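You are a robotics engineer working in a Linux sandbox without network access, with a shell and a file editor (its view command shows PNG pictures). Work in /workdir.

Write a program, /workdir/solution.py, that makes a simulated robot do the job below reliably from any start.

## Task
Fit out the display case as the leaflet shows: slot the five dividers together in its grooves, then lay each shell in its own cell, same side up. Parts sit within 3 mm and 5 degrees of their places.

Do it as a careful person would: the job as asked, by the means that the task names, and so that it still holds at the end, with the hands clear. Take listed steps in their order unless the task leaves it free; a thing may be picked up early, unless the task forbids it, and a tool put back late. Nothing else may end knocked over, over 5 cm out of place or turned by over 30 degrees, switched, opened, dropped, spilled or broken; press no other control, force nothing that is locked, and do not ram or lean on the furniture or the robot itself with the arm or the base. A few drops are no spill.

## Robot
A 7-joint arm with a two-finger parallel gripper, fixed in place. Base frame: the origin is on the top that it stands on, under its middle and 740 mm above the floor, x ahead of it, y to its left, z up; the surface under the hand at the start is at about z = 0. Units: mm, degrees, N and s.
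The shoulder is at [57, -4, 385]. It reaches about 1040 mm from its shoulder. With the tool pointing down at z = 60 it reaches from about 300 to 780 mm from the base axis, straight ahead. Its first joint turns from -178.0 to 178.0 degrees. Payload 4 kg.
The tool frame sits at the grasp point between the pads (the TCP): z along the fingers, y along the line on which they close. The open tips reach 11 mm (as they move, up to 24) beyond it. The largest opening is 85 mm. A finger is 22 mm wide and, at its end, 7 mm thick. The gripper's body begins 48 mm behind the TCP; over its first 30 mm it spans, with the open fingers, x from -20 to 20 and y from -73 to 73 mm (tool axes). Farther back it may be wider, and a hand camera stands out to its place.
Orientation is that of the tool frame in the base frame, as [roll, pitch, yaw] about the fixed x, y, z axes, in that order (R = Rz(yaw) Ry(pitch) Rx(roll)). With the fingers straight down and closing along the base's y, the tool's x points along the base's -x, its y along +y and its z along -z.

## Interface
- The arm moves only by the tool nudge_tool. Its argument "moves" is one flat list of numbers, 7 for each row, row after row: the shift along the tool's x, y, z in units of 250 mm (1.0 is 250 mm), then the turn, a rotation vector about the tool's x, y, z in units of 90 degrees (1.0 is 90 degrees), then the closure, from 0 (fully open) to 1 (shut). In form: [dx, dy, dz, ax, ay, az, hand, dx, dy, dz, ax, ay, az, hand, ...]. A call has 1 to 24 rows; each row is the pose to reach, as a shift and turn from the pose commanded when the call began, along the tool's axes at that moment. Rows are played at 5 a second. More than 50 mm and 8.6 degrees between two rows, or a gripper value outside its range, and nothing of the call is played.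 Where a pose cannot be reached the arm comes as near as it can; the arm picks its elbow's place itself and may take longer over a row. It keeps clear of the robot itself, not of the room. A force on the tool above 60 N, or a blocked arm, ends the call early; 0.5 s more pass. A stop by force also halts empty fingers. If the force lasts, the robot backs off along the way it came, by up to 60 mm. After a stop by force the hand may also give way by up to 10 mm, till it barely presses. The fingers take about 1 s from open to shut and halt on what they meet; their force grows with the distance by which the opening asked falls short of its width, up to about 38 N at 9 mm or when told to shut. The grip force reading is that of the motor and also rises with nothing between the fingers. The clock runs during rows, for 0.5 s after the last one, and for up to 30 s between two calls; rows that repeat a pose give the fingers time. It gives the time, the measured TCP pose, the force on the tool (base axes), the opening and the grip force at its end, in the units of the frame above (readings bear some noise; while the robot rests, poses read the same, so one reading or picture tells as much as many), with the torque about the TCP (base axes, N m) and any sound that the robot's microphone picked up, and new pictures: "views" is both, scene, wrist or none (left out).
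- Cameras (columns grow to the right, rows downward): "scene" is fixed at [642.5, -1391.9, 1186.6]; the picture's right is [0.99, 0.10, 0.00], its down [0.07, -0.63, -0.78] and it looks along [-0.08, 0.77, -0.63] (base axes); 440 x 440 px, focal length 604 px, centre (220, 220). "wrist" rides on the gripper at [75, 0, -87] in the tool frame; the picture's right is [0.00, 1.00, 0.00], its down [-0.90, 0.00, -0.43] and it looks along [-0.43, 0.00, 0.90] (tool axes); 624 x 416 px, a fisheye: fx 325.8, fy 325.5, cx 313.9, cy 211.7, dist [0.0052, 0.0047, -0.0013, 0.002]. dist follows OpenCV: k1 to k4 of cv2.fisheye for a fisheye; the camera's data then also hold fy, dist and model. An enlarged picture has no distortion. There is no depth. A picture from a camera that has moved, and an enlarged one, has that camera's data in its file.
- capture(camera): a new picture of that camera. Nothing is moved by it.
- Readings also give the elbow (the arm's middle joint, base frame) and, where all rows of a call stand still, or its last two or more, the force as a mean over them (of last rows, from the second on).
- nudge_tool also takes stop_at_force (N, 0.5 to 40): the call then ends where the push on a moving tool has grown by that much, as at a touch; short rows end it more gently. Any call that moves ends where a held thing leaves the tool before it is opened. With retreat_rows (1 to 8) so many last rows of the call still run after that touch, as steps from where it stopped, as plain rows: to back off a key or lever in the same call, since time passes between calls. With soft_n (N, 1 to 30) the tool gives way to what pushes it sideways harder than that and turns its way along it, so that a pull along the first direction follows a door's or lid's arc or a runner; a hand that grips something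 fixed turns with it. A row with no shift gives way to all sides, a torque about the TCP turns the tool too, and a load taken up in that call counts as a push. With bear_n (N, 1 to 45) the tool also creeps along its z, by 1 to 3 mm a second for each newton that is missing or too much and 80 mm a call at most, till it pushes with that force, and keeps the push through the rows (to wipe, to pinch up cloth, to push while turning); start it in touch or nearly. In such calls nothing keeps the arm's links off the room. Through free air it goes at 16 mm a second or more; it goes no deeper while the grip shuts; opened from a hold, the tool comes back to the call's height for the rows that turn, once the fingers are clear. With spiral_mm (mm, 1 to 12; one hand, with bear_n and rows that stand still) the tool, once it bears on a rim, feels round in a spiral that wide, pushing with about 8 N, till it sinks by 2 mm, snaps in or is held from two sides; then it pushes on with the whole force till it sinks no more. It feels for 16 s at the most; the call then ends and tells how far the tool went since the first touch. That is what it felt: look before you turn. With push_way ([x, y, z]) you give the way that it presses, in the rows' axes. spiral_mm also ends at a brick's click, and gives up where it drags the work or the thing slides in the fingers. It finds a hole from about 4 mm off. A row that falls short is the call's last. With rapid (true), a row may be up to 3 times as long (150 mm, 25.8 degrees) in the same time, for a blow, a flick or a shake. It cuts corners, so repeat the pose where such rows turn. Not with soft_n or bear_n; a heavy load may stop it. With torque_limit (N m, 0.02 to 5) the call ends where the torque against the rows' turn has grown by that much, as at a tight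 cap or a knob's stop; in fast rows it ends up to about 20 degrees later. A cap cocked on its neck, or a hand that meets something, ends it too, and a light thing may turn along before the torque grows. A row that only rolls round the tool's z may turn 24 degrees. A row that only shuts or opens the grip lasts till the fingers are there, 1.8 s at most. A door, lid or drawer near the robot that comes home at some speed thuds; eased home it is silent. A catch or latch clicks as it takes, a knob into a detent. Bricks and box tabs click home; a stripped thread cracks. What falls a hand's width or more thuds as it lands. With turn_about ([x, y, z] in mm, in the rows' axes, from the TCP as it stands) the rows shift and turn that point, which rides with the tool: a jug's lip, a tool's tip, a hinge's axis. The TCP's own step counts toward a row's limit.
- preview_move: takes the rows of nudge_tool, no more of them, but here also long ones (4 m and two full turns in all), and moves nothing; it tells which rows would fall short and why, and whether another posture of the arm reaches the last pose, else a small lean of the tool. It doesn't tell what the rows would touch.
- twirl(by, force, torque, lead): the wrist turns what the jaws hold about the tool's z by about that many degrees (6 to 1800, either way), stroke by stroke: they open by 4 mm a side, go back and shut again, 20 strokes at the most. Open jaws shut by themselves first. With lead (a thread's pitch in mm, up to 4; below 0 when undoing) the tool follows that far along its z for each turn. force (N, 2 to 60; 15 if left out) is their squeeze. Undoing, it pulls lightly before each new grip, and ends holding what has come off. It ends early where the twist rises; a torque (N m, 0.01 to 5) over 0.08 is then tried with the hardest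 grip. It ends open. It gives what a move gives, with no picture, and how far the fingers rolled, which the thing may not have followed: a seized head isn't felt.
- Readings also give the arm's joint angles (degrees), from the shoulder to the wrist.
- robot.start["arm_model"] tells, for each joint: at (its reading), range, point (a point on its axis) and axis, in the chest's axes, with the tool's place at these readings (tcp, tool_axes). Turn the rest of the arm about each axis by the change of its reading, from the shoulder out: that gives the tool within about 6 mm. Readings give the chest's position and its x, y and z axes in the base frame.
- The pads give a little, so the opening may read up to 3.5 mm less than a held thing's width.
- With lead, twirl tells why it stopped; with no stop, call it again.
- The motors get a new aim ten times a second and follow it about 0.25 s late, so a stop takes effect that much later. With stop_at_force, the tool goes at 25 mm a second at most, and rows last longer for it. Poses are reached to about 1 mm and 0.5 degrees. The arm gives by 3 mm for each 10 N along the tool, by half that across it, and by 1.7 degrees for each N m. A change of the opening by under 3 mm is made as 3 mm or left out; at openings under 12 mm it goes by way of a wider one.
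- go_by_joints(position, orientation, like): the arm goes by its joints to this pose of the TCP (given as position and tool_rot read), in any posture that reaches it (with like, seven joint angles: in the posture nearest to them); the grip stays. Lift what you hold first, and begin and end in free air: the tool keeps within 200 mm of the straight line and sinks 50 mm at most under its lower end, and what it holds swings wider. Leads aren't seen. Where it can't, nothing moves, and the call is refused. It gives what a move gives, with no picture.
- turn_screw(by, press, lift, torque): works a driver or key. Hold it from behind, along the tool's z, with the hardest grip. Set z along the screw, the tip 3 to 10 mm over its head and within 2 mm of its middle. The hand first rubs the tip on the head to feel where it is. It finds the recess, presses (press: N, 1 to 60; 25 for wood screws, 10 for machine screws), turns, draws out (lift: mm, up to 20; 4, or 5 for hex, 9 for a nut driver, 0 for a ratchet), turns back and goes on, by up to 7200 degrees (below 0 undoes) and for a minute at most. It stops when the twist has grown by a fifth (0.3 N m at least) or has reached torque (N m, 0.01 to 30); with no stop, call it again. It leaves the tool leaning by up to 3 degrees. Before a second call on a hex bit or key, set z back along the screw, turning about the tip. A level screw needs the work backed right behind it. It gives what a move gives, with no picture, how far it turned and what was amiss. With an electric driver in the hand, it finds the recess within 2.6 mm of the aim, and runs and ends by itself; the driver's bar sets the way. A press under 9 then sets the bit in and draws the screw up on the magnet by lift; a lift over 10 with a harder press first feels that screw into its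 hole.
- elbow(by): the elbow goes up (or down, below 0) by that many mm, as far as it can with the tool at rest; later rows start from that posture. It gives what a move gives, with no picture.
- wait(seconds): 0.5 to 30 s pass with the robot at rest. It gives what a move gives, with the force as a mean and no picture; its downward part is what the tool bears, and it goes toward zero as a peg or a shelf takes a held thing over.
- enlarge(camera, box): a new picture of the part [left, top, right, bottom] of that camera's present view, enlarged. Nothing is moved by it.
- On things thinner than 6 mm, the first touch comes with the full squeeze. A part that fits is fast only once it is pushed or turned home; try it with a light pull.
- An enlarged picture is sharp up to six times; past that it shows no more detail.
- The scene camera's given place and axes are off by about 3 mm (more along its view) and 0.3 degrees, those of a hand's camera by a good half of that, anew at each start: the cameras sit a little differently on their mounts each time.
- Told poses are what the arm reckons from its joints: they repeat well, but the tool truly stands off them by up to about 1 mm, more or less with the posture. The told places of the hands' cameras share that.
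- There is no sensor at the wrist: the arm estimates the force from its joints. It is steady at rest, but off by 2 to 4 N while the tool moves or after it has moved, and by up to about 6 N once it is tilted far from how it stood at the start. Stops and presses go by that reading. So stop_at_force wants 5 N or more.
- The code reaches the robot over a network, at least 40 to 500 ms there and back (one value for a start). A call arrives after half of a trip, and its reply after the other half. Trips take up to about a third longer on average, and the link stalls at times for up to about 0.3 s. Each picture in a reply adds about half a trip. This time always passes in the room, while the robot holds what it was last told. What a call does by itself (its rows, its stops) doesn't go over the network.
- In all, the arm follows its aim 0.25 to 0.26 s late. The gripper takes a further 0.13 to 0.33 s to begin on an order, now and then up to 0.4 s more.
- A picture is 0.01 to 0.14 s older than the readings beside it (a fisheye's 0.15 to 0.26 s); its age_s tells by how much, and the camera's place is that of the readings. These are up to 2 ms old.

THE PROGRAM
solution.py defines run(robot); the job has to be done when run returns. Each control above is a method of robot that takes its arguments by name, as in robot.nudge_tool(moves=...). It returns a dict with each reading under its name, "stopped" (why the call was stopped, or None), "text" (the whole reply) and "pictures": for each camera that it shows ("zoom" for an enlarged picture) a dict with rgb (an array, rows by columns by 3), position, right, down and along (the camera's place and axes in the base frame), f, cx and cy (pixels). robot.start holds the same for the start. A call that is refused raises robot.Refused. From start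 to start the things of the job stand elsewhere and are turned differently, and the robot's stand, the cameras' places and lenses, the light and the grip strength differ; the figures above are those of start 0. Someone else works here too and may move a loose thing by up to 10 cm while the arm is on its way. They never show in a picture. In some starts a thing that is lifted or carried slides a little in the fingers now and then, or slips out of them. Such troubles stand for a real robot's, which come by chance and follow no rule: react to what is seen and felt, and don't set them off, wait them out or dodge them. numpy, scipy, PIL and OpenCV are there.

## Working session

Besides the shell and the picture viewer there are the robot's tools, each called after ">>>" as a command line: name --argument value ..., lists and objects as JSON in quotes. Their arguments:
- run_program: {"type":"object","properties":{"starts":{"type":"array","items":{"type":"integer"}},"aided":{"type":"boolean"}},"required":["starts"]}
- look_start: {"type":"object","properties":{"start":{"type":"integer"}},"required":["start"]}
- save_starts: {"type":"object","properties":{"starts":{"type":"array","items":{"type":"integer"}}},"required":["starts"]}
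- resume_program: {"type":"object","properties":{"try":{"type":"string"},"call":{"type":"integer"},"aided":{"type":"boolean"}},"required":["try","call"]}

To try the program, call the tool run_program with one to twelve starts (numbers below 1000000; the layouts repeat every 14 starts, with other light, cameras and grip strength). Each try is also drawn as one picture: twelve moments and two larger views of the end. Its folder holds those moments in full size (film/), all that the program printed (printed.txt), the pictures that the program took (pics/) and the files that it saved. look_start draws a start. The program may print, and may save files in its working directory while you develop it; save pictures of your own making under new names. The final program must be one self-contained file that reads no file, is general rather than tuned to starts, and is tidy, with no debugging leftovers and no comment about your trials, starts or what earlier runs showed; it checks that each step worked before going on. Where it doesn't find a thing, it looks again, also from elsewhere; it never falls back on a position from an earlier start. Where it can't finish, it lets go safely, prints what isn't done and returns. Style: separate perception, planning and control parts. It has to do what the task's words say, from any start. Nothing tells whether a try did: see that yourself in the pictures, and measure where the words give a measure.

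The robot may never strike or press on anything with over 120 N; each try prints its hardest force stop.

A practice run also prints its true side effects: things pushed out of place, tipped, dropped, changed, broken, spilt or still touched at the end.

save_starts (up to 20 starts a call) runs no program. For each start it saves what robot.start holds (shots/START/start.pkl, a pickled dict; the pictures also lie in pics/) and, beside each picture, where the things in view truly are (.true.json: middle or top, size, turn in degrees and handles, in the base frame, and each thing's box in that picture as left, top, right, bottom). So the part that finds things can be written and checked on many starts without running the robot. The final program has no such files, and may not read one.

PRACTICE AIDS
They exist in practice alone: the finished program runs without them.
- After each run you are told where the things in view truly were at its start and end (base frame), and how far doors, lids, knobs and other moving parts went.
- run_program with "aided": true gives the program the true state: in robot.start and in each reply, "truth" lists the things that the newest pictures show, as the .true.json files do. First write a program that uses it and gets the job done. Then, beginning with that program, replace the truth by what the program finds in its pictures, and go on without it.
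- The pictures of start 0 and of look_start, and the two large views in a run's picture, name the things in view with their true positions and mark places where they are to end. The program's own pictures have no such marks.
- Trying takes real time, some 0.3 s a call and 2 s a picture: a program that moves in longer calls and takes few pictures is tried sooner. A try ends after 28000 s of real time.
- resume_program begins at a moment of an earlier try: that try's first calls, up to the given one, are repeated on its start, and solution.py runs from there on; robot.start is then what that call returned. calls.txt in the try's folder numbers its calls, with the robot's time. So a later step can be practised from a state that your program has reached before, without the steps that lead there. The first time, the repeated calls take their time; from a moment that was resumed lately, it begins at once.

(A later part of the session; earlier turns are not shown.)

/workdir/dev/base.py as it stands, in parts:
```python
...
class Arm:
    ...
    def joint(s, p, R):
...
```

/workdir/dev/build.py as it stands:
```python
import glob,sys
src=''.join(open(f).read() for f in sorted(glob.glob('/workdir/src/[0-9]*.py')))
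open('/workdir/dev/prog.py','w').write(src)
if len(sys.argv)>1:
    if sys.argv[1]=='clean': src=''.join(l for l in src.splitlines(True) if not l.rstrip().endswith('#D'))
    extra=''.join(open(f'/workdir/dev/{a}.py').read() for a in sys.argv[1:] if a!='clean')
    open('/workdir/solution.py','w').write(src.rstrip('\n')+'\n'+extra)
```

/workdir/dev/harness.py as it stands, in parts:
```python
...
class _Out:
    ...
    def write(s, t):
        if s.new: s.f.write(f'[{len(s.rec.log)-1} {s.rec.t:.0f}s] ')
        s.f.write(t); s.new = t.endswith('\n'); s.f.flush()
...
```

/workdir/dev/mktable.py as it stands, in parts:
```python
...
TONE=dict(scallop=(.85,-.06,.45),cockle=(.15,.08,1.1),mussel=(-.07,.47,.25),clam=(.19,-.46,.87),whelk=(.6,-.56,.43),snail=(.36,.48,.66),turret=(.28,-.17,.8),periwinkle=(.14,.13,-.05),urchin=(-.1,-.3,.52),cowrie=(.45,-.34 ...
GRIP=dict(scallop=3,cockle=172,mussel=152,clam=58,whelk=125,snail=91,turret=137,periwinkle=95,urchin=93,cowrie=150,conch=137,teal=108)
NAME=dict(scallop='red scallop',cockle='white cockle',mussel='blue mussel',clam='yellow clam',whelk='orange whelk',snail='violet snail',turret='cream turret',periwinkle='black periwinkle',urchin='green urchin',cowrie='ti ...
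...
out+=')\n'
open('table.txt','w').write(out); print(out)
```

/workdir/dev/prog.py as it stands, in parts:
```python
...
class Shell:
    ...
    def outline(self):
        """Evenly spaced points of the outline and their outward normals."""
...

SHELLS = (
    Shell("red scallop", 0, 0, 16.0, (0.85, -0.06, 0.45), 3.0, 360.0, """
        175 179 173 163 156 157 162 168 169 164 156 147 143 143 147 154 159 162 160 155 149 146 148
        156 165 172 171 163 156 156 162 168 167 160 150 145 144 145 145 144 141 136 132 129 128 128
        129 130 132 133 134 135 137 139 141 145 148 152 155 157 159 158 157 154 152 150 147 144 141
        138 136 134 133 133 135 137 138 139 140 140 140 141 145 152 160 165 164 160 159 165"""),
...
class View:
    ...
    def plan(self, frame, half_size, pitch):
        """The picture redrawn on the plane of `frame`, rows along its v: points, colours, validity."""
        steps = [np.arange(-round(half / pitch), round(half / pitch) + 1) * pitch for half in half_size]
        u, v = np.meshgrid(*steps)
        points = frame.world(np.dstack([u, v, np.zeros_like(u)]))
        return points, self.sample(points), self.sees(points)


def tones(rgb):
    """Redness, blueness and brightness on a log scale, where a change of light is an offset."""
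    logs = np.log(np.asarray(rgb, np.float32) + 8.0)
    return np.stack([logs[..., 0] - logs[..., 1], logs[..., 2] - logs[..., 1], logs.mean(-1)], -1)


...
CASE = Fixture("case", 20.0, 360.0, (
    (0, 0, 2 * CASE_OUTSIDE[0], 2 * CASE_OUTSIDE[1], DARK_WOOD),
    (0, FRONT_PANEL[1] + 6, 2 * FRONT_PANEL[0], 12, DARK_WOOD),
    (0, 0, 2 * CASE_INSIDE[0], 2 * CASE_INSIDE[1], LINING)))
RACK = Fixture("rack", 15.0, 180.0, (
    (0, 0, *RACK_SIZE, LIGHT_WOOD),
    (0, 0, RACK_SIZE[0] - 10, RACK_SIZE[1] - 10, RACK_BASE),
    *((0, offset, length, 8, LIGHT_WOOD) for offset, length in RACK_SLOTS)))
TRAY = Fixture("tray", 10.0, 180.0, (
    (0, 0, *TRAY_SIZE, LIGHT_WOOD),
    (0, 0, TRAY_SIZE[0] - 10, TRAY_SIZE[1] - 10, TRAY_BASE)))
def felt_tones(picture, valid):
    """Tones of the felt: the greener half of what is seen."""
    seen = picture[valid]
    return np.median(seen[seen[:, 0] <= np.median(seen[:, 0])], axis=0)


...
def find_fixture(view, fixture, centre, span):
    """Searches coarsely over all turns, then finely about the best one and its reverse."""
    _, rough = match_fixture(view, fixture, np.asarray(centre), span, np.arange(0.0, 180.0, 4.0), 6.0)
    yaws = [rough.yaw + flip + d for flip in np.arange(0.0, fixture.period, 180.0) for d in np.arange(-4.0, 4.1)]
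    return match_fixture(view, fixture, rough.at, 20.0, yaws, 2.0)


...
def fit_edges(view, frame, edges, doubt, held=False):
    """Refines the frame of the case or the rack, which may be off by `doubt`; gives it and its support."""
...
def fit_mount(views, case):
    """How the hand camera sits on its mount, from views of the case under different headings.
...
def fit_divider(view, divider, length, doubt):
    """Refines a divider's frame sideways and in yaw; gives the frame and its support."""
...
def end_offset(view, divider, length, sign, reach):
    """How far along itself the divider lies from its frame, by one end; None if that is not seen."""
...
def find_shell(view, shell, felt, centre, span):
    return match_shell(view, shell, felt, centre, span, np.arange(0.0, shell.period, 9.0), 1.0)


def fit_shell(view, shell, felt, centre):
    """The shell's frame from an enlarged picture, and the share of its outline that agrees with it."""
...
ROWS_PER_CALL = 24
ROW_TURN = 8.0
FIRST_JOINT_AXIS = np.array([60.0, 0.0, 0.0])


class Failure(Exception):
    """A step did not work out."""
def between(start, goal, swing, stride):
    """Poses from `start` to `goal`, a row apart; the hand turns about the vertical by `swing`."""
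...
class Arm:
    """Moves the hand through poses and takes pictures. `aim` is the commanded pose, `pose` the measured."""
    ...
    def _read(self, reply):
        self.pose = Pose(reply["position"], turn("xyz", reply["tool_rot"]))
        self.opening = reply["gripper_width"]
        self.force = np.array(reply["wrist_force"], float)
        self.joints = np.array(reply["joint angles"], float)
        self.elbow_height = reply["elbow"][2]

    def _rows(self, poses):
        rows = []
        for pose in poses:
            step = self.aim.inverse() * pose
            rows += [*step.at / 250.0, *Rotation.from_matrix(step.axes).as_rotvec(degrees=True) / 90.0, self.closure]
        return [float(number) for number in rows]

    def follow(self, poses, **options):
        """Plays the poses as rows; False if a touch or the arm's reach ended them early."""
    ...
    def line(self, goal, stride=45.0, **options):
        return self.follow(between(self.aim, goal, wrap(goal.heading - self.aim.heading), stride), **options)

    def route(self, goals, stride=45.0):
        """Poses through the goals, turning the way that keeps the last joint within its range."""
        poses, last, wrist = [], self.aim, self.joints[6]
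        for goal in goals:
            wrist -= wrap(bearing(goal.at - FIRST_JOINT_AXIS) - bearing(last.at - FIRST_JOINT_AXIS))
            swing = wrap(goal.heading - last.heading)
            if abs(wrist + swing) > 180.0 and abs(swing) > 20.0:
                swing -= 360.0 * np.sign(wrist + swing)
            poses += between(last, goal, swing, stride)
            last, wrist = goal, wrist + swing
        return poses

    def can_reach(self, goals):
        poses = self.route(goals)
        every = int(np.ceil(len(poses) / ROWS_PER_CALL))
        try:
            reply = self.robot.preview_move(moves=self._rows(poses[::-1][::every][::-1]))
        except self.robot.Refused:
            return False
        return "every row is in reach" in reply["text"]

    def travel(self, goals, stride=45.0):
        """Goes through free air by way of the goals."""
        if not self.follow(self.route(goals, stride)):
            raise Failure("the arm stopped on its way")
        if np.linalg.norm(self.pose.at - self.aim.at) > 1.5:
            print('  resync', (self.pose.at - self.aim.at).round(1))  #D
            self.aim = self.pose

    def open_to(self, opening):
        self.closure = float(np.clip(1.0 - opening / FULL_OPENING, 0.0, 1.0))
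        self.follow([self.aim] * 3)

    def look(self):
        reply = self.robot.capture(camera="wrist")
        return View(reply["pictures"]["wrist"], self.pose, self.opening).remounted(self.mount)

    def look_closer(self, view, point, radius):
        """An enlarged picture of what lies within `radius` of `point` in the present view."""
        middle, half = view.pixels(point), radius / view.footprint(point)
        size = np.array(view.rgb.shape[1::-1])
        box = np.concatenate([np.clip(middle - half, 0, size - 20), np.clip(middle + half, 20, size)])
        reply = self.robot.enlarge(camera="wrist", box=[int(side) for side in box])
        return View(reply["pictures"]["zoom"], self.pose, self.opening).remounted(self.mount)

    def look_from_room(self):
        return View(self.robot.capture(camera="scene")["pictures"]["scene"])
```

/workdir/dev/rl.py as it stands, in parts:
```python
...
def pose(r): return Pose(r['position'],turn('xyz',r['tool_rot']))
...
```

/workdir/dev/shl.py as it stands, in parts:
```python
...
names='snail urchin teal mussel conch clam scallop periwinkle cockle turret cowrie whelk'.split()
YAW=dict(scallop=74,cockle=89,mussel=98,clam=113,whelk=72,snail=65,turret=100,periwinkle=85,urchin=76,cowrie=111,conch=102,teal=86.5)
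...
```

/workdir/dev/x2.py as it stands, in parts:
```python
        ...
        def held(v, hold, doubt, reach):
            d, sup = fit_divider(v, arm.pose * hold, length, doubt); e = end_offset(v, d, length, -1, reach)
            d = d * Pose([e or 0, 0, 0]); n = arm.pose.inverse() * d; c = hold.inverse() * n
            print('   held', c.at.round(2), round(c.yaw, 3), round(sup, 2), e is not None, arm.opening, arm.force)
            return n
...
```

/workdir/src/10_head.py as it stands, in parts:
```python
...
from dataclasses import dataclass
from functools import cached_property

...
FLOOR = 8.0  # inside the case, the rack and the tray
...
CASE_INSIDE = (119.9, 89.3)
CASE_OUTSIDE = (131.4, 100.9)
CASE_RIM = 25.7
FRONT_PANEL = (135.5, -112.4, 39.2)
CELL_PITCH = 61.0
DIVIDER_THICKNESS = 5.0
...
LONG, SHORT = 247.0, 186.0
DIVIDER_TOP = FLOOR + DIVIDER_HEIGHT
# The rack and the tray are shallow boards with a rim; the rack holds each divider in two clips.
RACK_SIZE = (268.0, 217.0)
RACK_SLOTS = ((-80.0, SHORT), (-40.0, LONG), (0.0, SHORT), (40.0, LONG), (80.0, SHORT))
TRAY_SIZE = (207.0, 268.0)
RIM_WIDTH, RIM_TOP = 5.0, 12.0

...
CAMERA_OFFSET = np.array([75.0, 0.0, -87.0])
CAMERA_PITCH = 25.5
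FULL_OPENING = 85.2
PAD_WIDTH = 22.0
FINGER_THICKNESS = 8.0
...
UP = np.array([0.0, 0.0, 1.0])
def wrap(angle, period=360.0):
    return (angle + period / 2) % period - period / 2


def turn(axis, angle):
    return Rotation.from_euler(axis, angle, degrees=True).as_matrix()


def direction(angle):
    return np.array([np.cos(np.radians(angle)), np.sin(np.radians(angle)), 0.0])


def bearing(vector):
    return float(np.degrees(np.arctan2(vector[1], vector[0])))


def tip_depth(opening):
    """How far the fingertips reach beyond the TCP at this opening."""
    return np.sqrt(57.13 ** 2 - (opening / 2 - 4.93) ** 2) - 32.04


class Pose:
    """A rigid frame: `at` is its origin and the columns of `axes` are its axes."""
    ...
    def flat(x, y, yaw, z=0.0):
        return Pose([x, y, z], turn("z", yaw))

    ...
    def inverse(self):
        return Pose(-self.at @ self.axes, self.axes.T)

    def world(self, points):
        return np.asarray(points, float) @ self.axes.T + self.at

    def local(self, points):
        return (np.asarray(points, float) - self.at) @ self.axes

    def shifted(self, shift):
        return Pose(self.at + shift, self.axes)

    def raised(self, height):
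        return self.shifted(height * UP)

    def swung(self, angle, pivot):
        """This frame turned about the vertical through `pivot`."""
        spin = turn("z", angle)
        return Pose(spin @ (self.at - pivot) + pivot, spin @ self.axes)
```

```bash
cd /workdir/src; sed -i 's/RACK_SIZE = (268.0, 217.0)/RACK_SIZE = (267.0, 216.0)/; s/RIM_WIDTH, RIM_TOP = 5.0, 12.0/RIM_WIDTH, RIM_TOP = 4.0, 12.0/' 10_head.py
sed -i 's/scallop=3,cockle=172/scallop=54,cockle=145/; s/urchin=93/urchin=132/' ../dev/mktable.py; (cd ../dev; python3 mktable.py >/dev/null; python3 - <<'E'
s=open('/workdir/src/12_shells.py').read(); s=s[:s.index('SHELLS = (')]+open('table.txt').read(); open('/workdir/src/12_shells.py','w').write(s)
E
)
cat > 40_plan.py <<'E'


# ---------------------------------------------------------------------------------------------
# Planning: views and dividers
# ---------------------------------------------------------------------------------------------

FIRST_JOINT_AXIS = np.array([60.0, 0.0, 0.0])
EASY_RADIUS = 500.0


@dataclass(frozen=True)
class Divider:
    """A divider's slot in the rack and its seat in the case."""
    name: str
    length: float
    slot: float
    seat: Pose

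    @property
    def hover(self):
        """Height above the seat at which it just clears the walls, and the long dividers if it is short."""
        return (CASE_RIM if self.length == LONG else DIVIDER_TOP) - FLOOR + 3.0


DIVIDERS = (
    Divider("back long divider", LONG, 40.0, Pose.flat(0.0, CELL_PITCH / 2, 0.0, DIVIDER_TOP)),
    Divider("front long divider", LONG, -40.0, Pose.flat(0.0, -CELL_PITCH / 2, 0.0, DIVIDER_TOP)),
    Divider("left short divider", SHORT, 80.0, Pose.flat(-CELL_PITCH, 0.0, -90.0, DIVIDER_TOP)),
    Divider("middle short divider", SHORT, 0.0, Pose.flat(0.0, 0.0, -90.0, DIVIDER_TOP)),
    Divider("right short divider", SHORT, -80.0, Pose.flat(CELL_PITCH, 0.0, -90.0, DIVIDER_TOP)))

# A strip of the rack's floor that is free once the first divider is out; a divider stands there for a new grip.
REGRIP_PLACE = Pose([0.0, 55.0, DIVIDER_TOP])

# Grips as (place along the divider, lean). With a fitting grip the camera sees the divider's end.
FITTING_GRIPS = {LONG: ((-35.0, 15.0), (-35.0, 20.0), (-25.0, 25.0)), SHORT: ((-5.0, 12.0), (-5.0, 20.0))}
FETCHING_GRIPS = ((0.0, 20.0), (0.0, 30.0), (30.0, 25.0), (52.0, 20.0), (60.0, 25.0), (70.0, 30.0), (78.0, 30.0),
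                  (78.0, 35.0))


def camera_over(point, height, heading, lean=CAMERA_PITCH):
    hand = Pose.hand([0.0, 0.0, 0.0], heading, lean)
    return hand.shifted(np.array([point[0], point[1], height]) - hand.world(CAMERA_OFFSET))


def fingertips_at(point, heading, lean, opening):
    """The hand with the lowest corners of its fingertips at the height of `point`, about that point."""
    middle = point + PAD_WIDTH / 2 * abs(np.sin(np.radians(lean))) * UP
    return Pose.hand(middle, heading, lean) * Pose([0.0, 0.0, -tip_depth(opening)])


def viewpoints(point, height, case):
    """Hand poses with the camera straight above `point` and the hand away from the leaflet, easy ones first."""
    poses = [camera_over(point, height, case.yaw + heading, 10.0) for heading in (-90, -50, -130, -10, -170)]
    return sorted(poses, key=lambda pose: abs(np.hypot(*(pose.at - FIRST_JOINT_AXIS)[:2]) - EASY_RADIUS))


def divider_grip(frame, place, lean):
    """Away from the middle the fingers stay above the rack's clips."""
    depth = 16.0 if abs(place) < 40.0 else 13.0
    return fingertips_at(frame.world([place, 0.0, -depth]), frame.yaw, lean, DIVIDER_THICKNESS)


def centred_in_jaws(hold):
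    """A divider's frame in the hand once the jaws have pressed it into their middle plane."""
    along = hold.axes[:, 0] * [1, 0, 1]
    along /= np.linalg.norm(along)
    return Pose(hold.at * [1, 0, 1], np.column_stack([along, [0, 1, 0], np.cross(along, [0, 1, 0])]))


def misalignment(frame, seat, length):
    """A divider's error along its seat, across it, and by its turn at the ends."""
    error = seat.inverse() * frame
    return np.abs([error.at[0], error.at[1], np.radians(error.yaw) * length / 2])


# ---------------------------------------------------------------------------------------------
# Planning: shells
# ---------------------------------------------------------------------------------------------

FINGERTIP_HEIGHT = FLOOR + 2.5
SHELL_LEANS = (0.0, 10.0, -10.0, 18.0, -18.0, 26.0, -26.0)


@dataclass(frozen=True)
class ShellGrip:
    """The hand's pose in the shell's frame, the shell's width between the jaws, and the opening to come with."""
    hand: Pose
    width: float
    opening: float


def segment(start, end):
    return np.linspace(start, end, int(np.linalg.norm(np.subtract(end, start))) + 2)


def border(low, high, z):
    corners = [(low[0], low[1], z), (high[0], low[1], z), (high[0], high[1], z), (low[0], high[1], z)]
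    return np.vstack([segment(corners[i - 1], corners[i]) for i in range(4)])


def case_obstacles(case):
    """Points along the upper edges of the walls and the dividers."""
    inside, half = np.array(CASE_INSIDE), DIVIDER_THICKNESS / 2
    parts = [border(-inside, inside, CASE_RIM), border(-np.array(CASE_OUTSIDE), CASE_OUTSIDE, CASE_RIM)]
    parts += [divider.seat.world(border((-divider.length / 2, -half), (divider.length / 2, half), 0.0))
              for divider in DIVIDERS]
    width, front, top = FRONT_PANEL
    parts.append(border((-width, front), (width, -CASE_OUTSIDE[1]), top))
    return case.world(np.vstack(parts))


def finger_clearance(hand, opening, obstacles):
    """Least gap between the open fingers and the obstacle points that they reach below."""
    points = hand.local(obstacles)
    points = points[points[:, 2] < tip_depth(opening) + 1.0]
    beside = np.abs(points[:, 0]) - PAD_WIDTH / 2
    across = np.abs(np.abs(points[:, 1]) - (opening + FINGER_THICKNESS) / 2) - FINGER_THICKNESS / 2
    return np.min(np.maximum(beside, across), initial=20.0)


def shell_grip(shell, angle, heading, lean, gap):
    """A grip that closes along `angle` in the shell's frame; `heading` is square to that."""
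    points = shell.outline[0]
    closing, along = direction(angle), direction(angle + 90.0)
    extent = points @ closing
    middle = closing * (extent.max() + extent.min()) / 2 + along * np.mean(points @ along)
    width = np.ptp(extent)
    hand = fingertips_at(middle + (FINGERTIP_HEIGHT - shell.level) * UP, heading, lean, width)
    return ShellGrip(hand, width, width + 2 * gap)


def last_joint(hand):
    """Roughly the angle of the wrist's last joint."""
    return wrap(180.0 - bearing(hand.at - FIRST_JOINT_AXIS) + hand.heading)


def clear_of_leaflet(hand, case, back):
    """The leaflet leans away behind the line v = `back` of the case's frame."""
    _, v, z = case.local(hand.world(CAMERA_OFFSET))
    return v < back + 0.25 * z - 25.0


def shell_grips(shell, frame, goal, case, obstacles):
    """Grips whose fingers fit both where the shell lies and in its cell, the steadiest first."""
    back = max(CASE_OUTSIDE[1], case.local(frame.at)[1] + 40.0)
    for twist in sorted(np.arange(-84.0, 91.0, 6.0), key=abs):
        for lean_size in sorted({abs(lean) for lean in SHELL_LEANS}):
            grips = []
            for side, lean in {(side, sign * lean_size) for side in (-90.0, 90.0) for sign in (-1, 1)}:
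                for gap in (8.0, 5.0, 3.5, 2.5, 1.5):
                    grip = shell_grip(shell, shell.grip + twist, shell.grip + twist + side, lean, gap)
                    if finger_clearance(frame * grip.hand, grip.opening, obstacles) > 0.6 * gap:
                        break
                else:
                    continue
                hands = frame * grip.hand, goal * grip.hand
                if (finger_clearance(hands[1], grip.width + 2.0, obstacles) > 0.5
                        and all(clear_of_leaflet(hand, case, back) for hand in hands)):
                    grips.append((max(abs(last_joint(hand)) for hand in hands), grip))
            yield from (grip for _, grip in sorted(grips, key=lambda pair: pair[0]))
E
python3 - <<'E'
s=open('50_arm.py').read()
s=s.replace("FIRST_JOINT_AXIS = np.array([60.0, 0.0, 0.0])\n","")
a=s.index('    def route('); b=s.index('    def look(self)')
s=s[:a]+'''    def route(self, goals, stride=45.0):
        """Poses through the goals. Wide turns are made upright, the way that keeps the last joint in range."""
        poses, last, wrist = [], self.aim, self.joints[6]
        for goal in goals:
            wrist -= wrap(bearing(goal.at - FIRST_JOINT_AXIS) - bearing(last.at - FIRST_JOINT_AXIS))
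            swing = wrap(goal.heading - last.heading)
            if abs(wrist + swing) > 180.0 and abs(swing) > 20.0:
                swing -= 360.0 * np.sign(wrist + swing)
            if abs(swing) > 100.0:
                first, second = (Pose.hand(last.at + t * (goal.at - last.at), last.heading + t * swing) for t in (0.2, 0.8))
                poses += between(last, first, 0.2 * swing, stride) + between(first, second, 0.6 * swing, stride)
                poses += between(second, goal, 0.2 * swing, stride)
            else:
                poses += between(last, goal, swing, stride)
            last, wrist = goal, wrist + swing
        return poses

    def can_reach(self, goals):
        poses = self.route(goals)
        every = int(np.ceil(len(poses) / ROWS_PER_CALL))
        try:
            reply = self.robot.preview_move(moves=self._rows(poses[::-1][::every][::-1]))
        except self.robot.Refused:
            return False
        return "every row is in reach" in reply["text"]

    def travel(self, goals, stride=45.0):
        """Goes through free air by way of the goals and comes to rest."""
        if not self.follow(self.route(goals, stride) + goals[-1:]):
            raise Failure("the arm stopped on its way")
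        if np.linalg.norm(self.pose.at - self.aim.at) > 2.0:
            print('  resync', (self.pose.at - self.aim.at).round(1))  #D
            self.aim = self.pose

    def travel_to_first(self, goals):
        """Goes to the first of the goals that is in reach."""
        for goal in goals:
            if self.can_reach([goal]):
                return self.travel([goal])
        raise Failure("no place to look from is in reach")

    def rise_to(self, height):
        if self.aim.at[2] < height - 1.0:
            self.line(self.aim.raised(height - self.aim.at[2]), 25.0)

    def feel_to(self, goal, force=8.0):
        """Goes straight to the goal, slowly; False if it met something first."""
        return self.line(goal, 8.0, stop_at_force=force)

    def raise_elbow(self):
        try:
            self._read(self.robot.elbow(by=150.0))
        except self.robot.Refused:
            pass

    def open_to(self, opening):
        self.closure = float(np.clip(1.0 - opening / FULL_OPENING, 0.0, 1.0))
        self.follow([self.aim] * 3)

'''+s[b:]
open('50_arm.py','w').write(s)
E
cat > 60_bench.py <<'E'


# ---------------------------------------------------------------------------------------------
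# Control: keeping track of the case, the rack and the tray
# ---------------------------------------------------------------------------------------------

CLEAR_HEIGHT = 100.0
HUB_HEIGHT = 150.0
OVERVIEW_HEIGHT = 470.0


class Bench:
    """Knows where the big things stand, and looks for them again when a picture disagrees."""

    def __init__(self, arm):
        self.arm = arm
        self.case = self.rack = self.tray = self.felt = None

    def survey(self):
        self.arm.rise_to(360.0)
        self.arm.open_to(FULL_OPENING)
        self._find_case_anywhere()
        for _ in range(4):
            self.overview()
            if self._calibrate():
                return
        raise Failure("the case doesn't look the same from all sides")

    def _find_case_anywhere(self):
        """Looks with the scene camera, then with the hand camera all round the arm's front."""
        score, self.case = find_fixture(self.arm.look_from_room(), CASE, [300.0, 0.0], 650.0)
        for azimuth in (0.0, 45.0, 90.0, -45.0, -90.0):
            if score > 0.5:
                return
            middle = FIRST_JOINT_AXIS + 450.0 * direction(azimuth)
            self.arm.travel([camera_over(middle, OVERVIEW_HEIGHT + 50.0, azimuth + 180.0, 10.0)])
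            score, self.case = find_fixture(self.arm.look(), CASE, middle, 350.0)
        if score <= 0.5:
            raise Failure("the case is nowhere to be seen")

    def overview(self):
        """Finds everything anew from high above the case; gives that picture."""
        self.arm.rise_to(CLEAR_HEIGHT)
        self.arm.travel([camera_over(self.case.world([0.0, -40.0, 0.0]), OVERVIEW_HEIGHT, self.case.yaw - 90.0)])
        view = self.arm.look()
        score, case = find_fixture(view, CASE, self.case.at, 160.0)
        if score < 0.4:
            raise Failure("the case is not where it was")
        self.case, _ = fit_edges(view, case, case_edges, 4.0)
        _, colours, valid = view.plan(self.case, (300.0, 300.0), 6.0)
        self.felt = felt_tones(tones(colours), valid)
        self.rack, self.tray = (self._beside_case(view, fixture, side) for fixture, side in ((RACK, -1), (TRAY, 1)))
        print('overview', round(score, 2), *[(p.at[:2].round(), round(p.yaw, 1)) for p in (self.case, self.rack, self.tray)])  #D
        return view

    def _beside_case(self, view, fixture, side):
        _, frame = find_fixture(view, fixture, self.case.world([side * 330.0, 0.0, 0.0]), 200.0)
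        return Pose.flat(*frame.at[:2], self.case.yaw + wrap(frame.yaw - self.case.yaw, 180.0))

    def _calibrate(self):
        """Finds the hand camera's mount from four views of the case; False if they disagree."""
        views = []
        for heading, lean, height in ((90.0, 0.0, 170.0), (180.0, 0.0, 150.0), (-90.0, 0.0, 170.0), (-45.0, 25.0, 130.0)):
            self.arm.travel([Pose.hand(self.case.at + height * UP, self.case.yaw + heading, lean)])
            views.append(self.arm.look())
        mount, case, support = fit_mount(views, self.case)
        if support < 0.75:
            return False
        self.arm.mount, self.case = mount, case
        return True

    def refit_case(self, view, doubt, held=False):
        """Brings the case's frame up to date; False if the case is not about where it was."""
        case, support = fit_edges(view, self.case, case_edges, doubt, held)
        print('   case', (self.case.inverse() * case).at[:2].round(2), round(wrap(case.yaw - self.case.yaw), 2), round(support, 2))  #D
        if support > 0.5:
            self.case = case
        return support > 0.5

    def refit_rack(self, view):
        rack, support = fit_edges(view, self.rack, rack_edges, 4.0)
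        print('   rack', (self.rack.inverse() * rack).at[:2].round(2), round(wrap(rack.yaw - self.rack.yaw), 2), round(support, 2))  #D
        if support > 0.35:
            self.rack = rack
        return support > 0.35

    def go_to_hub(self, heading):
        """Brings the hand upright above the case, with the elbow up."""
        self.arm.rise_to(CLEAR_HEIGHT)
        self.arm.travel([Pose.hand(self.case.at + HUB_HEIGHT * UP, heading)])
        self.arm.raise_elbow()
        print('   hub', self.arm.joints)  #D
E
cat > 70_dividers.py <<'E'


# ---------------------------------------------------------------------------------------------
# Control: dividers
# ---------------------------------------------------------------------------------------------

DIVIDER_OPENING = 17.0
ABOVE_CLIPS = 28.0
ABOVE_ALL = 80.0


class DividerFitter:
    """Brings one divider from the rack into its grooves. `hold` is its frame in the hand while it is held."""

    def __init__(self, bench, divider):
        self.bench, self.arm, self.divider = bench, bench.arm, divider
        self.place = Pose([0.0, divider.slot, DIVIDER_TOP])
        self.hold = None

    def fit(self):
        for _ in range(7):
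            try:
                if self._holding():
                    self._stand_in_rack()
                elif not self._take():
                    self._stand_in_rack()
                else:
                    self._insert()
                    return True
            except Failure as failure:
                print(f"{self.divider.name}: {failure}")
        return False

    def _holding(self):
        if self.arm.opening < DIVIDER_THICKNESS / 2 or self.arm.closure < 1.0:
            self.hold = None
        return self.hold is not None

    def _seat(self):
        return self.bench.case * self.divider.seat

    def _choose_grip(self, frame):
        fitting = FITTING_GRIPS[self.divider.length]
        for choice in fitting + FETCHING_GRIPS:
            if self.arm.can_reach(self._way_down(divider_grip(frame, *choice))):
                return choice, choice in fitting
        raise Failure("it is out of reach")

    def _way_down(self, hand):
        """Hand poses from high above the rack down to `hand`, keeping away from the robot's stand."""
        rack = self.bench.rack
        aside = rack.axes[:, 1] * max(0.0, -40.0 - rack.local(hand.at)[1])
        return [hand.shifted(aside).raised(ABOVE_ALL), hand.shifted(aside).raised(ABOVE_CLIPS + 12.0),
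                hand.raised(ABOVE_CLIPS), hand]

    def _take(self):
        """Lifts the divider out of the rack; True if the grip will do for fitting it."""
        arm, bench, length = self.arm, self.bench, self.divider.length
        bench.go_to_hub(bench.rack.yaw)
        arm.open_to(DIVIDER_OPENING)
        choice, fitting = self._choose_grip(bench.rack * self.place)
        print('DIVIDER', self.divider.name, choice)  #D
        arm.travel(self._way_down(divider_grip(bench.rack * self.place, *choice))[:1])
        view = arm.look()
        rack_seen = bench.refit_rack(view)
        frame, support = fit_divider(view, bench.rack * self.place, length, 2.0)
        if rack_seen and support > 0.5:
            arm.travel(self._way_down(divider_grip(frame, *choice))[1:3])
            frame, support = fit_divider(arm.look(), frame, length, 1.5)
        print('   seen', ((bench.rack * self.place).inverse() * frame).at.round(1), round(support, 2), arm.joints)  #D
        if not rack_seen or support < 0.5:
            arm.travel(self._way_down(divider_grip(frame, *choice))[1::-1])
            bench.go_to_hub(bench.rack.yaw)
            bench.overview()
            raise Failure("it is not where it was")
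        way = self._way_down(divider_grip(frame, *choice))
        arm.line(way[2])
        if arm.feel_to(way[3]):
            arm.open_to(0.0)
            self.hold = centred_in_jaws(arm.pose.inverse() * frame)
        arm.travel(way[2:3], 10.0)
        arm.travel(way[1::-1])
        if not self._holding():
            raise Failure("the fingers missed it")
        return fitting

    def _stand_in_rack(self):
        """Stands the held divider on the rack's floor, where it can be gripped anew."""
        arm, bench = self.arm, self.bench
        arm.rise_to(CLEAR_HEIGHT + 20.0)
        above_case = Pose.flat(*bench.case.at[:2], bench.rack.yaw, DIVIDER_TOP + ABOVE_ALL) * self.hold.inverse()
        turn_first = [above_case] if abs(wrap(arm.aim.heading - above_case.heading)) > 40.0 else []
        arm.travel(turn_first + [(bench.rack * REGRIP_PLACE).raised(ABOVE_ALL) * self.hold.inverse()])
        if not bench.refit_rack(arm.look()):
            bench.overview()
            raise Failure("the rack is not where it was")
        hand = bench.rack * REGRIP_PLACE * self.hold.inverse()
        arm.travel([hand.raised(ABOVE_CLIPS + 10.0)])
        arm.feel_to(hand.raised(-3.0), 6.0)
        print('   stood', (arm.pose.at - hand.at).round(1), arm.force)  #D
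        arm.open_to(DIVIDER_OPENING)
        self.place, self.hold = REGRIP_PLACE, None
        arm.travel([arm.aim.raised(ABOVE_ALL)], 20.0)

    def _measure(self, doubt):
        """Measures the case and the held divider in one picture; False if the case has been moved."""
        view, length = self.arm.look(), self.divider.length
        if not self.bench.refit_case(view, doubt, held=True):
            return False
        frame, support = fit_divider(view, self.arm.pose * self.hold, length, 0.5)
        offset = end_offset(view, frame, length, -1, 4.0 * doubt)
        print('   held', ((self.arm.pose * self.hold).inverse() * frame).at.round(2), round(support, 2), offset)  #D
        if support < 0.7 or offset is None:
            raise Failure("it has shifted in the fingers")
        self.hold = self.arm.pose.inverse() * frame * Pose([offset, 0.0, 0.0])
        return True

    def _hand_above_seat(self, height):
        return self._seat().raised(height) * self.hold.inverse()

    def _insert(self):
        arm, bench = self.arm, self.bench
        level = Pose.flat(*bench.case.at[:2], bench.rack.yaw, DIVIDER_TOP + ABOVE_ALL) * self.hold.inverse()
        arm.travel([level, self._hand_above_seat(ABOVE_ALL)])
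        for _ in range(3):
            if self._measure(2.0) and self._line_up():
                break
            bench.overview()
            arm.travel([self._hand_above_seat(ABOVE_ALL)])
        else:
            raise Failure("the case keeps moving")
        hand = arm.aim.raised(-self.divider.hover)
        arm.line(hand.raised(-3.0), 4.0, stop_at_force=8.0)
        height = self._seat().local((arm.pose * self.hold).at)[2]
        print('   DOWN', round(height, 1), misalignment(arm.pose * self.hold, self._seat(), self.divider.length).round(2), arm.force, arm.joints)  #D
        if height > 2.0 or not self._holding():
            arm.line(hand.raised(self.divider.hover + 10.0), 8.0)
            raise Failure("it didn't go into its grooves")
        arm.line(hand)
        arm.open_to(DIVIDER_OPENING - 2.0)
        self.hold = None
        arm.travel([hand.raised(ABOVE_ALL)], 20.0)
        view = arm.look()  #D
        bench.refit_case(view, 1.0)  #D

    def _line_up(self):
        """Brings the divider just above its grooves and in line with them; False if the case has been moved."""
        arm, hover = self.arm, self.divider.hover
        arm.travel([self._hand_above_seat(hover + 15.0)])
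        if not arm.feel_to(self._hand_above_seat(hover)):
            raise Failure("it met something above the case")
        for _ in range(6):
            self._settle()
            if not self._measure(0.8):
                return False
            along, across, ends = misalignment(arm.pose * self.hold, self._seat(), self.divider.length)
            print('   error', round(along, 2), round(across, 2), round(ends, 2))  #D
            if along < 0.45 and across + ends < 0.4:
                break
        return True

    def _settle(self):
        """The joints come to rest a little off their aim, so step away and back until they rest well."""
        arm, goal = self.arm, self._hand_above_seat(self.divider.hover)
        for step in range(10):
            along, across, ends = misalignment(arm.pose * self.hold, self._seat(), self.divider.length)
            if along < 0.35 and across + ends < 0.3:
                return
            size = (1.4 + 0.15 * step) * (-1) ** step
            away = goal.swung(size, goal.at) if ends > 0.2 else goal.shifted(self._seat().axes @ [size, 0.8 * size, 0.0])
            if not arm.follow([away, goal, goal]):
                raise Failure("the arm stopped above the case")
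E
cat > 80_shells.py <<'E'


# ---------------------------------------------------------------------------------------------
# Control: shells
# ---------------------------------------------------------------------------------------------

SHELL_VIEW_HEIGHT = 190.0
SHELL_LIFT = 45.0
AIMED_SHIFT, AIMED_TURN = 1.6, 2.5


class ShellLayer:
    """Lays the shells in their cells. `spots` holds where each was last seen."""

    def __init__(self, bench):
        self.bench, self.arm = bench, bench.arm
        self.spots, self.frames = {}, {}

    def survey_tray(self):
        self.bench.overview()
        self.arm.travel_to_first(viewpoints(self.bench.tray.at, 330.0, self.bench.case))
        view = self.arm.look()
        for shell in SHELLS:
            score, frame = find_shell(view, shell, self.bench.felt, self.bench.tray.at, 160.0)
            self.spots[shell] = frame.at
            print('  spot', shell.name, round(score, 2), frame.at.round())  #D

    def _inspect(self, shell, point):
        """Looks straight down at `point`; gives the picture and the shell's frame if it lies there."""
        arm, felt = self.arm, self.bench.felt
        arm.rise_to(70.0)
        arm.travel_to_first(viewpoints(point, SHELL_VIEW_HEIGHT, self.bench.case))
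        view = arm.look()
        frame, support = fit_shell(arm.look_closer(view, point, 36.0), shell, felt, point)
        print('   inspect', shell.name, frame.at.round(1), round(frame.yaw, 1), round(support, 2), arm.joints)  #D
        if support < 0.6:
            return view, None
        yaw = self.bench.case.yaw + wrap(frame.yaw - self.bench.case.yaw, shell.period)
        self.frames[shell] = Pose.flat(*frame.at[:2], yaw, shell.level)
        self.spots[shell] = frame.at
        return view, self.frames[shell]

    def _locate(self, shell):
        for _ in range(3):
            view, frame = self._inspect(shell, self.spots[shell])
            if frame is not None:
                return view, frame
            self.spots[shell] = find_shell(view, shell, self.bench.felt, self.spots[shell], 140.0)[1].at
        raise Failure("it is not where it was")

    def _obstacles(self, shell):
        parts = [case_obstacles(self.bench.case)]
        for other, spot in self.spots.items():
            if other is not shell:
                ring = 17.0 * np.array([direction(angle) for angle in range(0, 360, 6)])
                parts.append(self.frames[other].world(other.outline[0]) if other in self.frames else spot + ring)
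        return np.vstack(parts)

    def _carry(self, shell, frame, goal):
        arm, bench = self.arm, self.bench
        for grip in islice(shell_grips(shell, frame, goal, bench.case, self._obstacles(shell)), 30):
            pick, place = frame * grip.hand, goal * grip.hand
            if arm.can_reach([pick.raised(SHELL_LIFT), pick, pick.raised(SHELL_LIFT), place.raised(SHELL_LIFT), place]):
                break
        else:
            raise Failure("no grip is in reach")
        print('   grip', round(grip.hand.heading), round(np.degrees(np.arccos(-grip.hand.axes[2, 2]))), round(grip.width, 1), round(grip.opening, 1))  #D
        arm.open_to(grip.opening)
        arm.travel([pick.raised(SHELL_LIFT), pick.raised(26.0)])
        if not arm.feel_to(pick):
            raise Failure("the fingers met something on their way down")
        arm.open_to(grip.width - 5.0)
        hold = frame.inverse() * arm.pose
        print('   gripped', arm.opening, arm.force, (arm.pose.at - pick.at).round(1), arm.joints)  #D
        arm.travel([pick.raised(SHELL_LIFT)], 12.0)
        place = goal * grip.hand
        arm.travel([place.raised(SHELL_LIFT)])
        view = arm.look()
        shift = goal
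        if not bench.refit_case(view, 1.5):
            raise Failure("the case is not where it was")
        place = bench.case * shell.cell * self.aims[shell] * grip.hand
        arm.travel([place.raised(26.0)])
        ok = arm.feel_to(place.raised(-0.5), 6.0)
        print('   placed', ok, arm.opening, arm.force, (arm.pose.at - place.at).round(1), arm.joints)  #D
        arm.open_to(grip.width + 4.0)
        self.spots[shell] = (bench.case * shell.cell).at
        arm.travel([arm.aim.raised(SHELL_LIFT)], 12.0)

    def lay(self, shell):
        self.aims = {shell: Pose([0, 0, 0])}
        for attempt in range(4):
            try:
                view, frame = self._locate(shell)
                goal = self.bench.case * shell.cell
                if np.linalg.norm(frame.at - goal.at) < 30.0:
                    self.bench.refit_case(view, 1.5)
                    goal = self.bench.case * shell.cell
                    error = goal.inverse() * frame
                    print('SHELL', shell.name, error.at[:2].round(1), round(wrap(error.yaw, shell.period), 1))  #D
                    if np.hypot(*error.at[:2]) < AIMED_SHIFT and abs(wrap(error.yaw, shell.period)) < AIMED_TURN:
                        return True
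                if attempt < 3:
                    self._carry(shell, frame, goal)
            except Failure as failure:
                print(f"{shell.name}: {failure}")
                self.arm.rise_to(70.0)
        return False
E
cat > 90_run.py <<'E'


# ---------------------------------------------------------------------------------------------
# The job
# ---------------------------------------------------------------------------------------------

def run(robot):
    arm = Arm(robot)
    bench = Bench(arm)
    bench.survey()
    for divider in DIVIDERS:
        if not DividerFitter(bench, divider).fit():
            print("not done:", divider.name)
            return
    layer = ShellLayer(bench)
    layer.survey_tray()
    for shell in SHELLS:
        if not layer.lay(shell):
            print("not done:", shell.name)
    bench.overview()
E
sed -i 's/from functools import cached_property/from functools import cached_property\nfrom itertools import islice/' 10_head.py
sed -i 's/@dataclass(frozen=True)\nclass Shell/X/' 12_shells.py; cd ../dev; python3 build.py harness; python3 - <<'E'
from prog import *
np.set_printoptions(suppress=True)
from shl import YAW,order,names
for nm,case,org in (('B',Pose.flat(385,299,0),np.array([660,325.5,0])),('A',Pose.flat(476,-47,-45),np.array([697,-236,0]))):
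  for n,sh in zip(order,SHELLS):
    k=names.index(n); p=org+case.axes@[64*(k//4-1),62*(k%4-2),sh.level]; f=Pose(p,turn('z',YAW[n]-60+case.yaw))
    for fr in (f,case*sh.cell):
        g=list(islice(shell_grips(sh,fr,case*sh.cell,case,case_obstacles(case)),3))
        print(nm if fr is f else '   ',n,[(round(x.hand.heading)%360,round(np.degrees(np.arccos(-x.hand.axes[2,2]))),round(float(x.opening-x.width)),round(last_joint(fr*x.hand))) for x in g],end=' ')
    print()
E
```

```text
B scallop [(144, 0, 16, -50), (324, 0, 16, 130), (138, 0, 16, -56)]     scallop [(324, 0, 3, 87), (144, 0, 3, -93), (138, 0, 3, -99)] 
B cockle [(55, 0, 16, -113), (235, 10, 16, 67), (55, 10, 16, -113)]     cockle [(55, 0, 3, -176), (49, 0, 5, 178), (229, 10, 3, -2)] 
B mussel [(62, 0, 16, -116), (62, 10, 16, -116), (62, 10, 16, -116)]     mussel [(62, 0, 5, -163), (62, 10, 7, -163), (62, 10, 5, -164)] 
B clam [(148, 0, 16, -3), (328, 0, 16, 177), (148, 10, 16, -3)]     clam [(148, 0, 5, -73), (328, 0, 5, 107), (148, 10, 3, -72)] 
B whelk [(35, 0, 16, -163), (215, 10, 16, 17), (35, 10, 16, -163)]     whelk [(215, 0, 5, -17), (35, 0, 5, 163), (215, 10, 3, -17)] 
B snail [(181, 0, 16, -15), (1, 0, 16, 165), (181, 10, 16, -14)]     snail [(181, 0, 10, -44), (1, 0, 10, 136), (181, 10, 10, -44)] 
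B turret [(227, 0, 16, 65), (47, 0, 16, -115), (227, 10, 16, 65)]     turret [(227, 0, 7, 7), (47, 0, 7, -173), (227, 10, 5, 7)] <stdin>:9: RuntimeWarning: invalid value encountered in arccos
Traceback (most recent call last):
  File "<stdin>", line 9, in <module>
ValueError: cannot convert float NaN to integer
```

```bash
cd /workdir/dev; sed -i 's/np.arccos(-grip.hand.axes\[2, 2\])/np.arcsin(grip.hand.axes[2, 0])/' ../src/80_shells.py; python3 build.py harness
```

```text
(no output)
```

>>> run_program --starts '[200,203]'

```text
start 200: the program ran to its end; ended at 313 s after 186 calls; force stops 0; side effects: short slat2 is still touched; picture: runs/015_start200/film.png
truly, at the start (base frame, mm): display case middle [465.0, -82.0, 20.0], turned -48.0 degrees; long divider middle [219.0, 114.0, 19.0], turned -45.0 degrees; long divider middle [275.0, 170.0, 19.0], turned -45.0 degrees; short divider middle [190.0, 86.0, 19.0], turned -45.0 degrees; short divider middle [247.0, 142.0, 19.0], turned -45.0 degrees; short divider middle [303.0, 199.0, 19.0], turned -45.0 degrees; scallop shell middle [697.0, -236.0, 16.0], turned 29.0 degrees; cockle shell middle [655.0, -369.0, 19.0], turned 44.0 degrees; mussel shell middle [696.0, -147.0, 16.0], turned 53.0 degrees; clam shell middle [654.0, -280.0, 16.0], turned 68.0 degrees; whelk shell middle [786.0, -238.0, 18.0], turned 27.0 degrees; snail shell middle [564.0, -279.0, 19.0], turned 20.0 degrees; turret shell middle [699.0, -325.0, 16.0], turned 55.0 degrees; periwinkle shell middle [741.0, -193.0, 18.0], turned 40.0 degrees; urchin shell middle [608.0, -235.0, 18.0], turned 31.0 degrees; tiger cowrie shell middle [743.0, -282.0, 18.0], turned 66.0 degrees
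truly, at the end (base frame, mm): display case middle [465.0, -82.0, 20.0], turned -48.0 degrees; long divider middle [453.0, -92.0, 19.0], turned -48.0 degrees; long divider middle [502.0, -46.0, 107.0], turned -43.0 degrees; short divider middle [190.0, 86.0, 19.0], turned -45.0 degrees; short divider middle [247.0, 142.0, 19.0], turned -45.0 degrees; short divider middle [436.0, -26.0, 113.0], turned -138.0 degrees; scallop shell middle [697.0, -236.0, 16.0], turned 29.0 degrees; cockle shell middle [655.0, -369.0, 19.0], turned 44.0 degrees; mussel shell middle [696.0, -147.0, 16.0], turned 53.0 degrees; clam shell middle [654.0, -280.0, 16.0], turned 68.0 degrees; whelk shell middle [786.0, -238.0, 18.0], turned 27.0 degrees; snail shell middle [564.0, -279.0, 19.0], turned 20.0 degrees; turret shell middle [699.0, -325.0, 16.0], turned 55.0 degrees; periwinkle shell middle [741.0, -193.0, 18.0], turned 40.0 degrees; urchin shell middle [608.0, -235.0, 18.0], turned 31.0 degrees; tiger cowrie shell middle [743.0, -282.0, 18.0], turned 66.0 degrees
[186 312s] left short divider: it has shifted in the fingers
[186 312s] not done: left short divider

start 203: the program ran to its end; ended at 226 s after 180 calls; force stops 0; side effects: short slat2 is still touched; picture: runs/015_start203/film.png
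truly, at the start (base frame, mm): display case middle [386.0, 284.0, 20.0], turned 0.0 degrees; long divider middle [80.0, 263.0, 19.0], turned 3.0 degrees; long divider middle [76.0, 343.0, 19.0], turned 3.0 degrees; short divider middle [82.0, 223.0, 19.0], turned 3.0 degrees; short divider middle [78.0, 303.0, 19.0], turned 3.0 degrees; short divider middle [74.0, 383.0, 19.0], turned 3.0 degrees; scallop shell middle [660.0, 325.0, 16.0], turned 74.0 degrees; cockle shell middle [724.0, 202.0, 19.0], turned 89.0 degrees; mussel shell middle [596.0, 388.0, 16.0], turned 98.0 degrees; clam shell middle [660.0, 264.0, 16.0], turned 113.0 degrees; whelk shell middle [724.0, 387.0, 18.0], turned 72.0 degrees; snail shell middle [596.0, 202.0, 19.0], turned 65.0 degrees; turret shell middle [724.0, 264.0, 16.0], turned 100.0 degrees; periwinkle shell middle [660.0, 388.0, 18.0], turned 85.0 degrees; urchin shell middle [596.0, 264.0, 18.0], turned 76.0 degrees; tiger cowrie shell middle [724.0, 326.0, 18.0], turned 111.0 degrees
truly, at the end (base frame, mm): display case middle [386.0, 284.0, 20.0], turned 0.0 degrees; long divider middle [387.0, 268.0, 19.0], turned 0.0 degrees; long divider middle [122.0, 400.0, 81.0], turned 97.0 degrees; short divider middle [81.0, 226.0, 19.0], turned 3.0 degrees; short divider middle [78.0, 306.0, 19.0], turned 3.0 degrees; short divider middle [160.0, 343.0, 99.0], turned 3.0 degrees; scallop shell middle [660.0, 325.0, 16.0], turned 74.0 degrees; cockle shell middle [724.0, 202.0, 19.0], turned 89.0 degrees; mussel shell middle [596.0, 388.0, 16.0], turned 98.0 degrees; clam shell middle [660.0, 264.0, 16.0], turned 113.0 degrees; whelk shell middle [724.0, 387.0, 18.0], turned 72.0 degrees; snail shell middle [596.0, 202.0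, 19.0], turned 65.0 degrees; turret shell middle [724.0, 264.0, 16.0], turned 100.0 degrees; periwinkle shell middle [660.0, 388.0, 18.0], turned 85.0 degrees; urchin shell middle [596.0, 264.0, 18.0], turned 76.0 degrees; tiger cowrie shell middle [724.0, 326.0, 18.0], turned 111.0 degrees
[180 226s] left short divider: the arm stopped on its way
[180 226s] not done: left short divider
```

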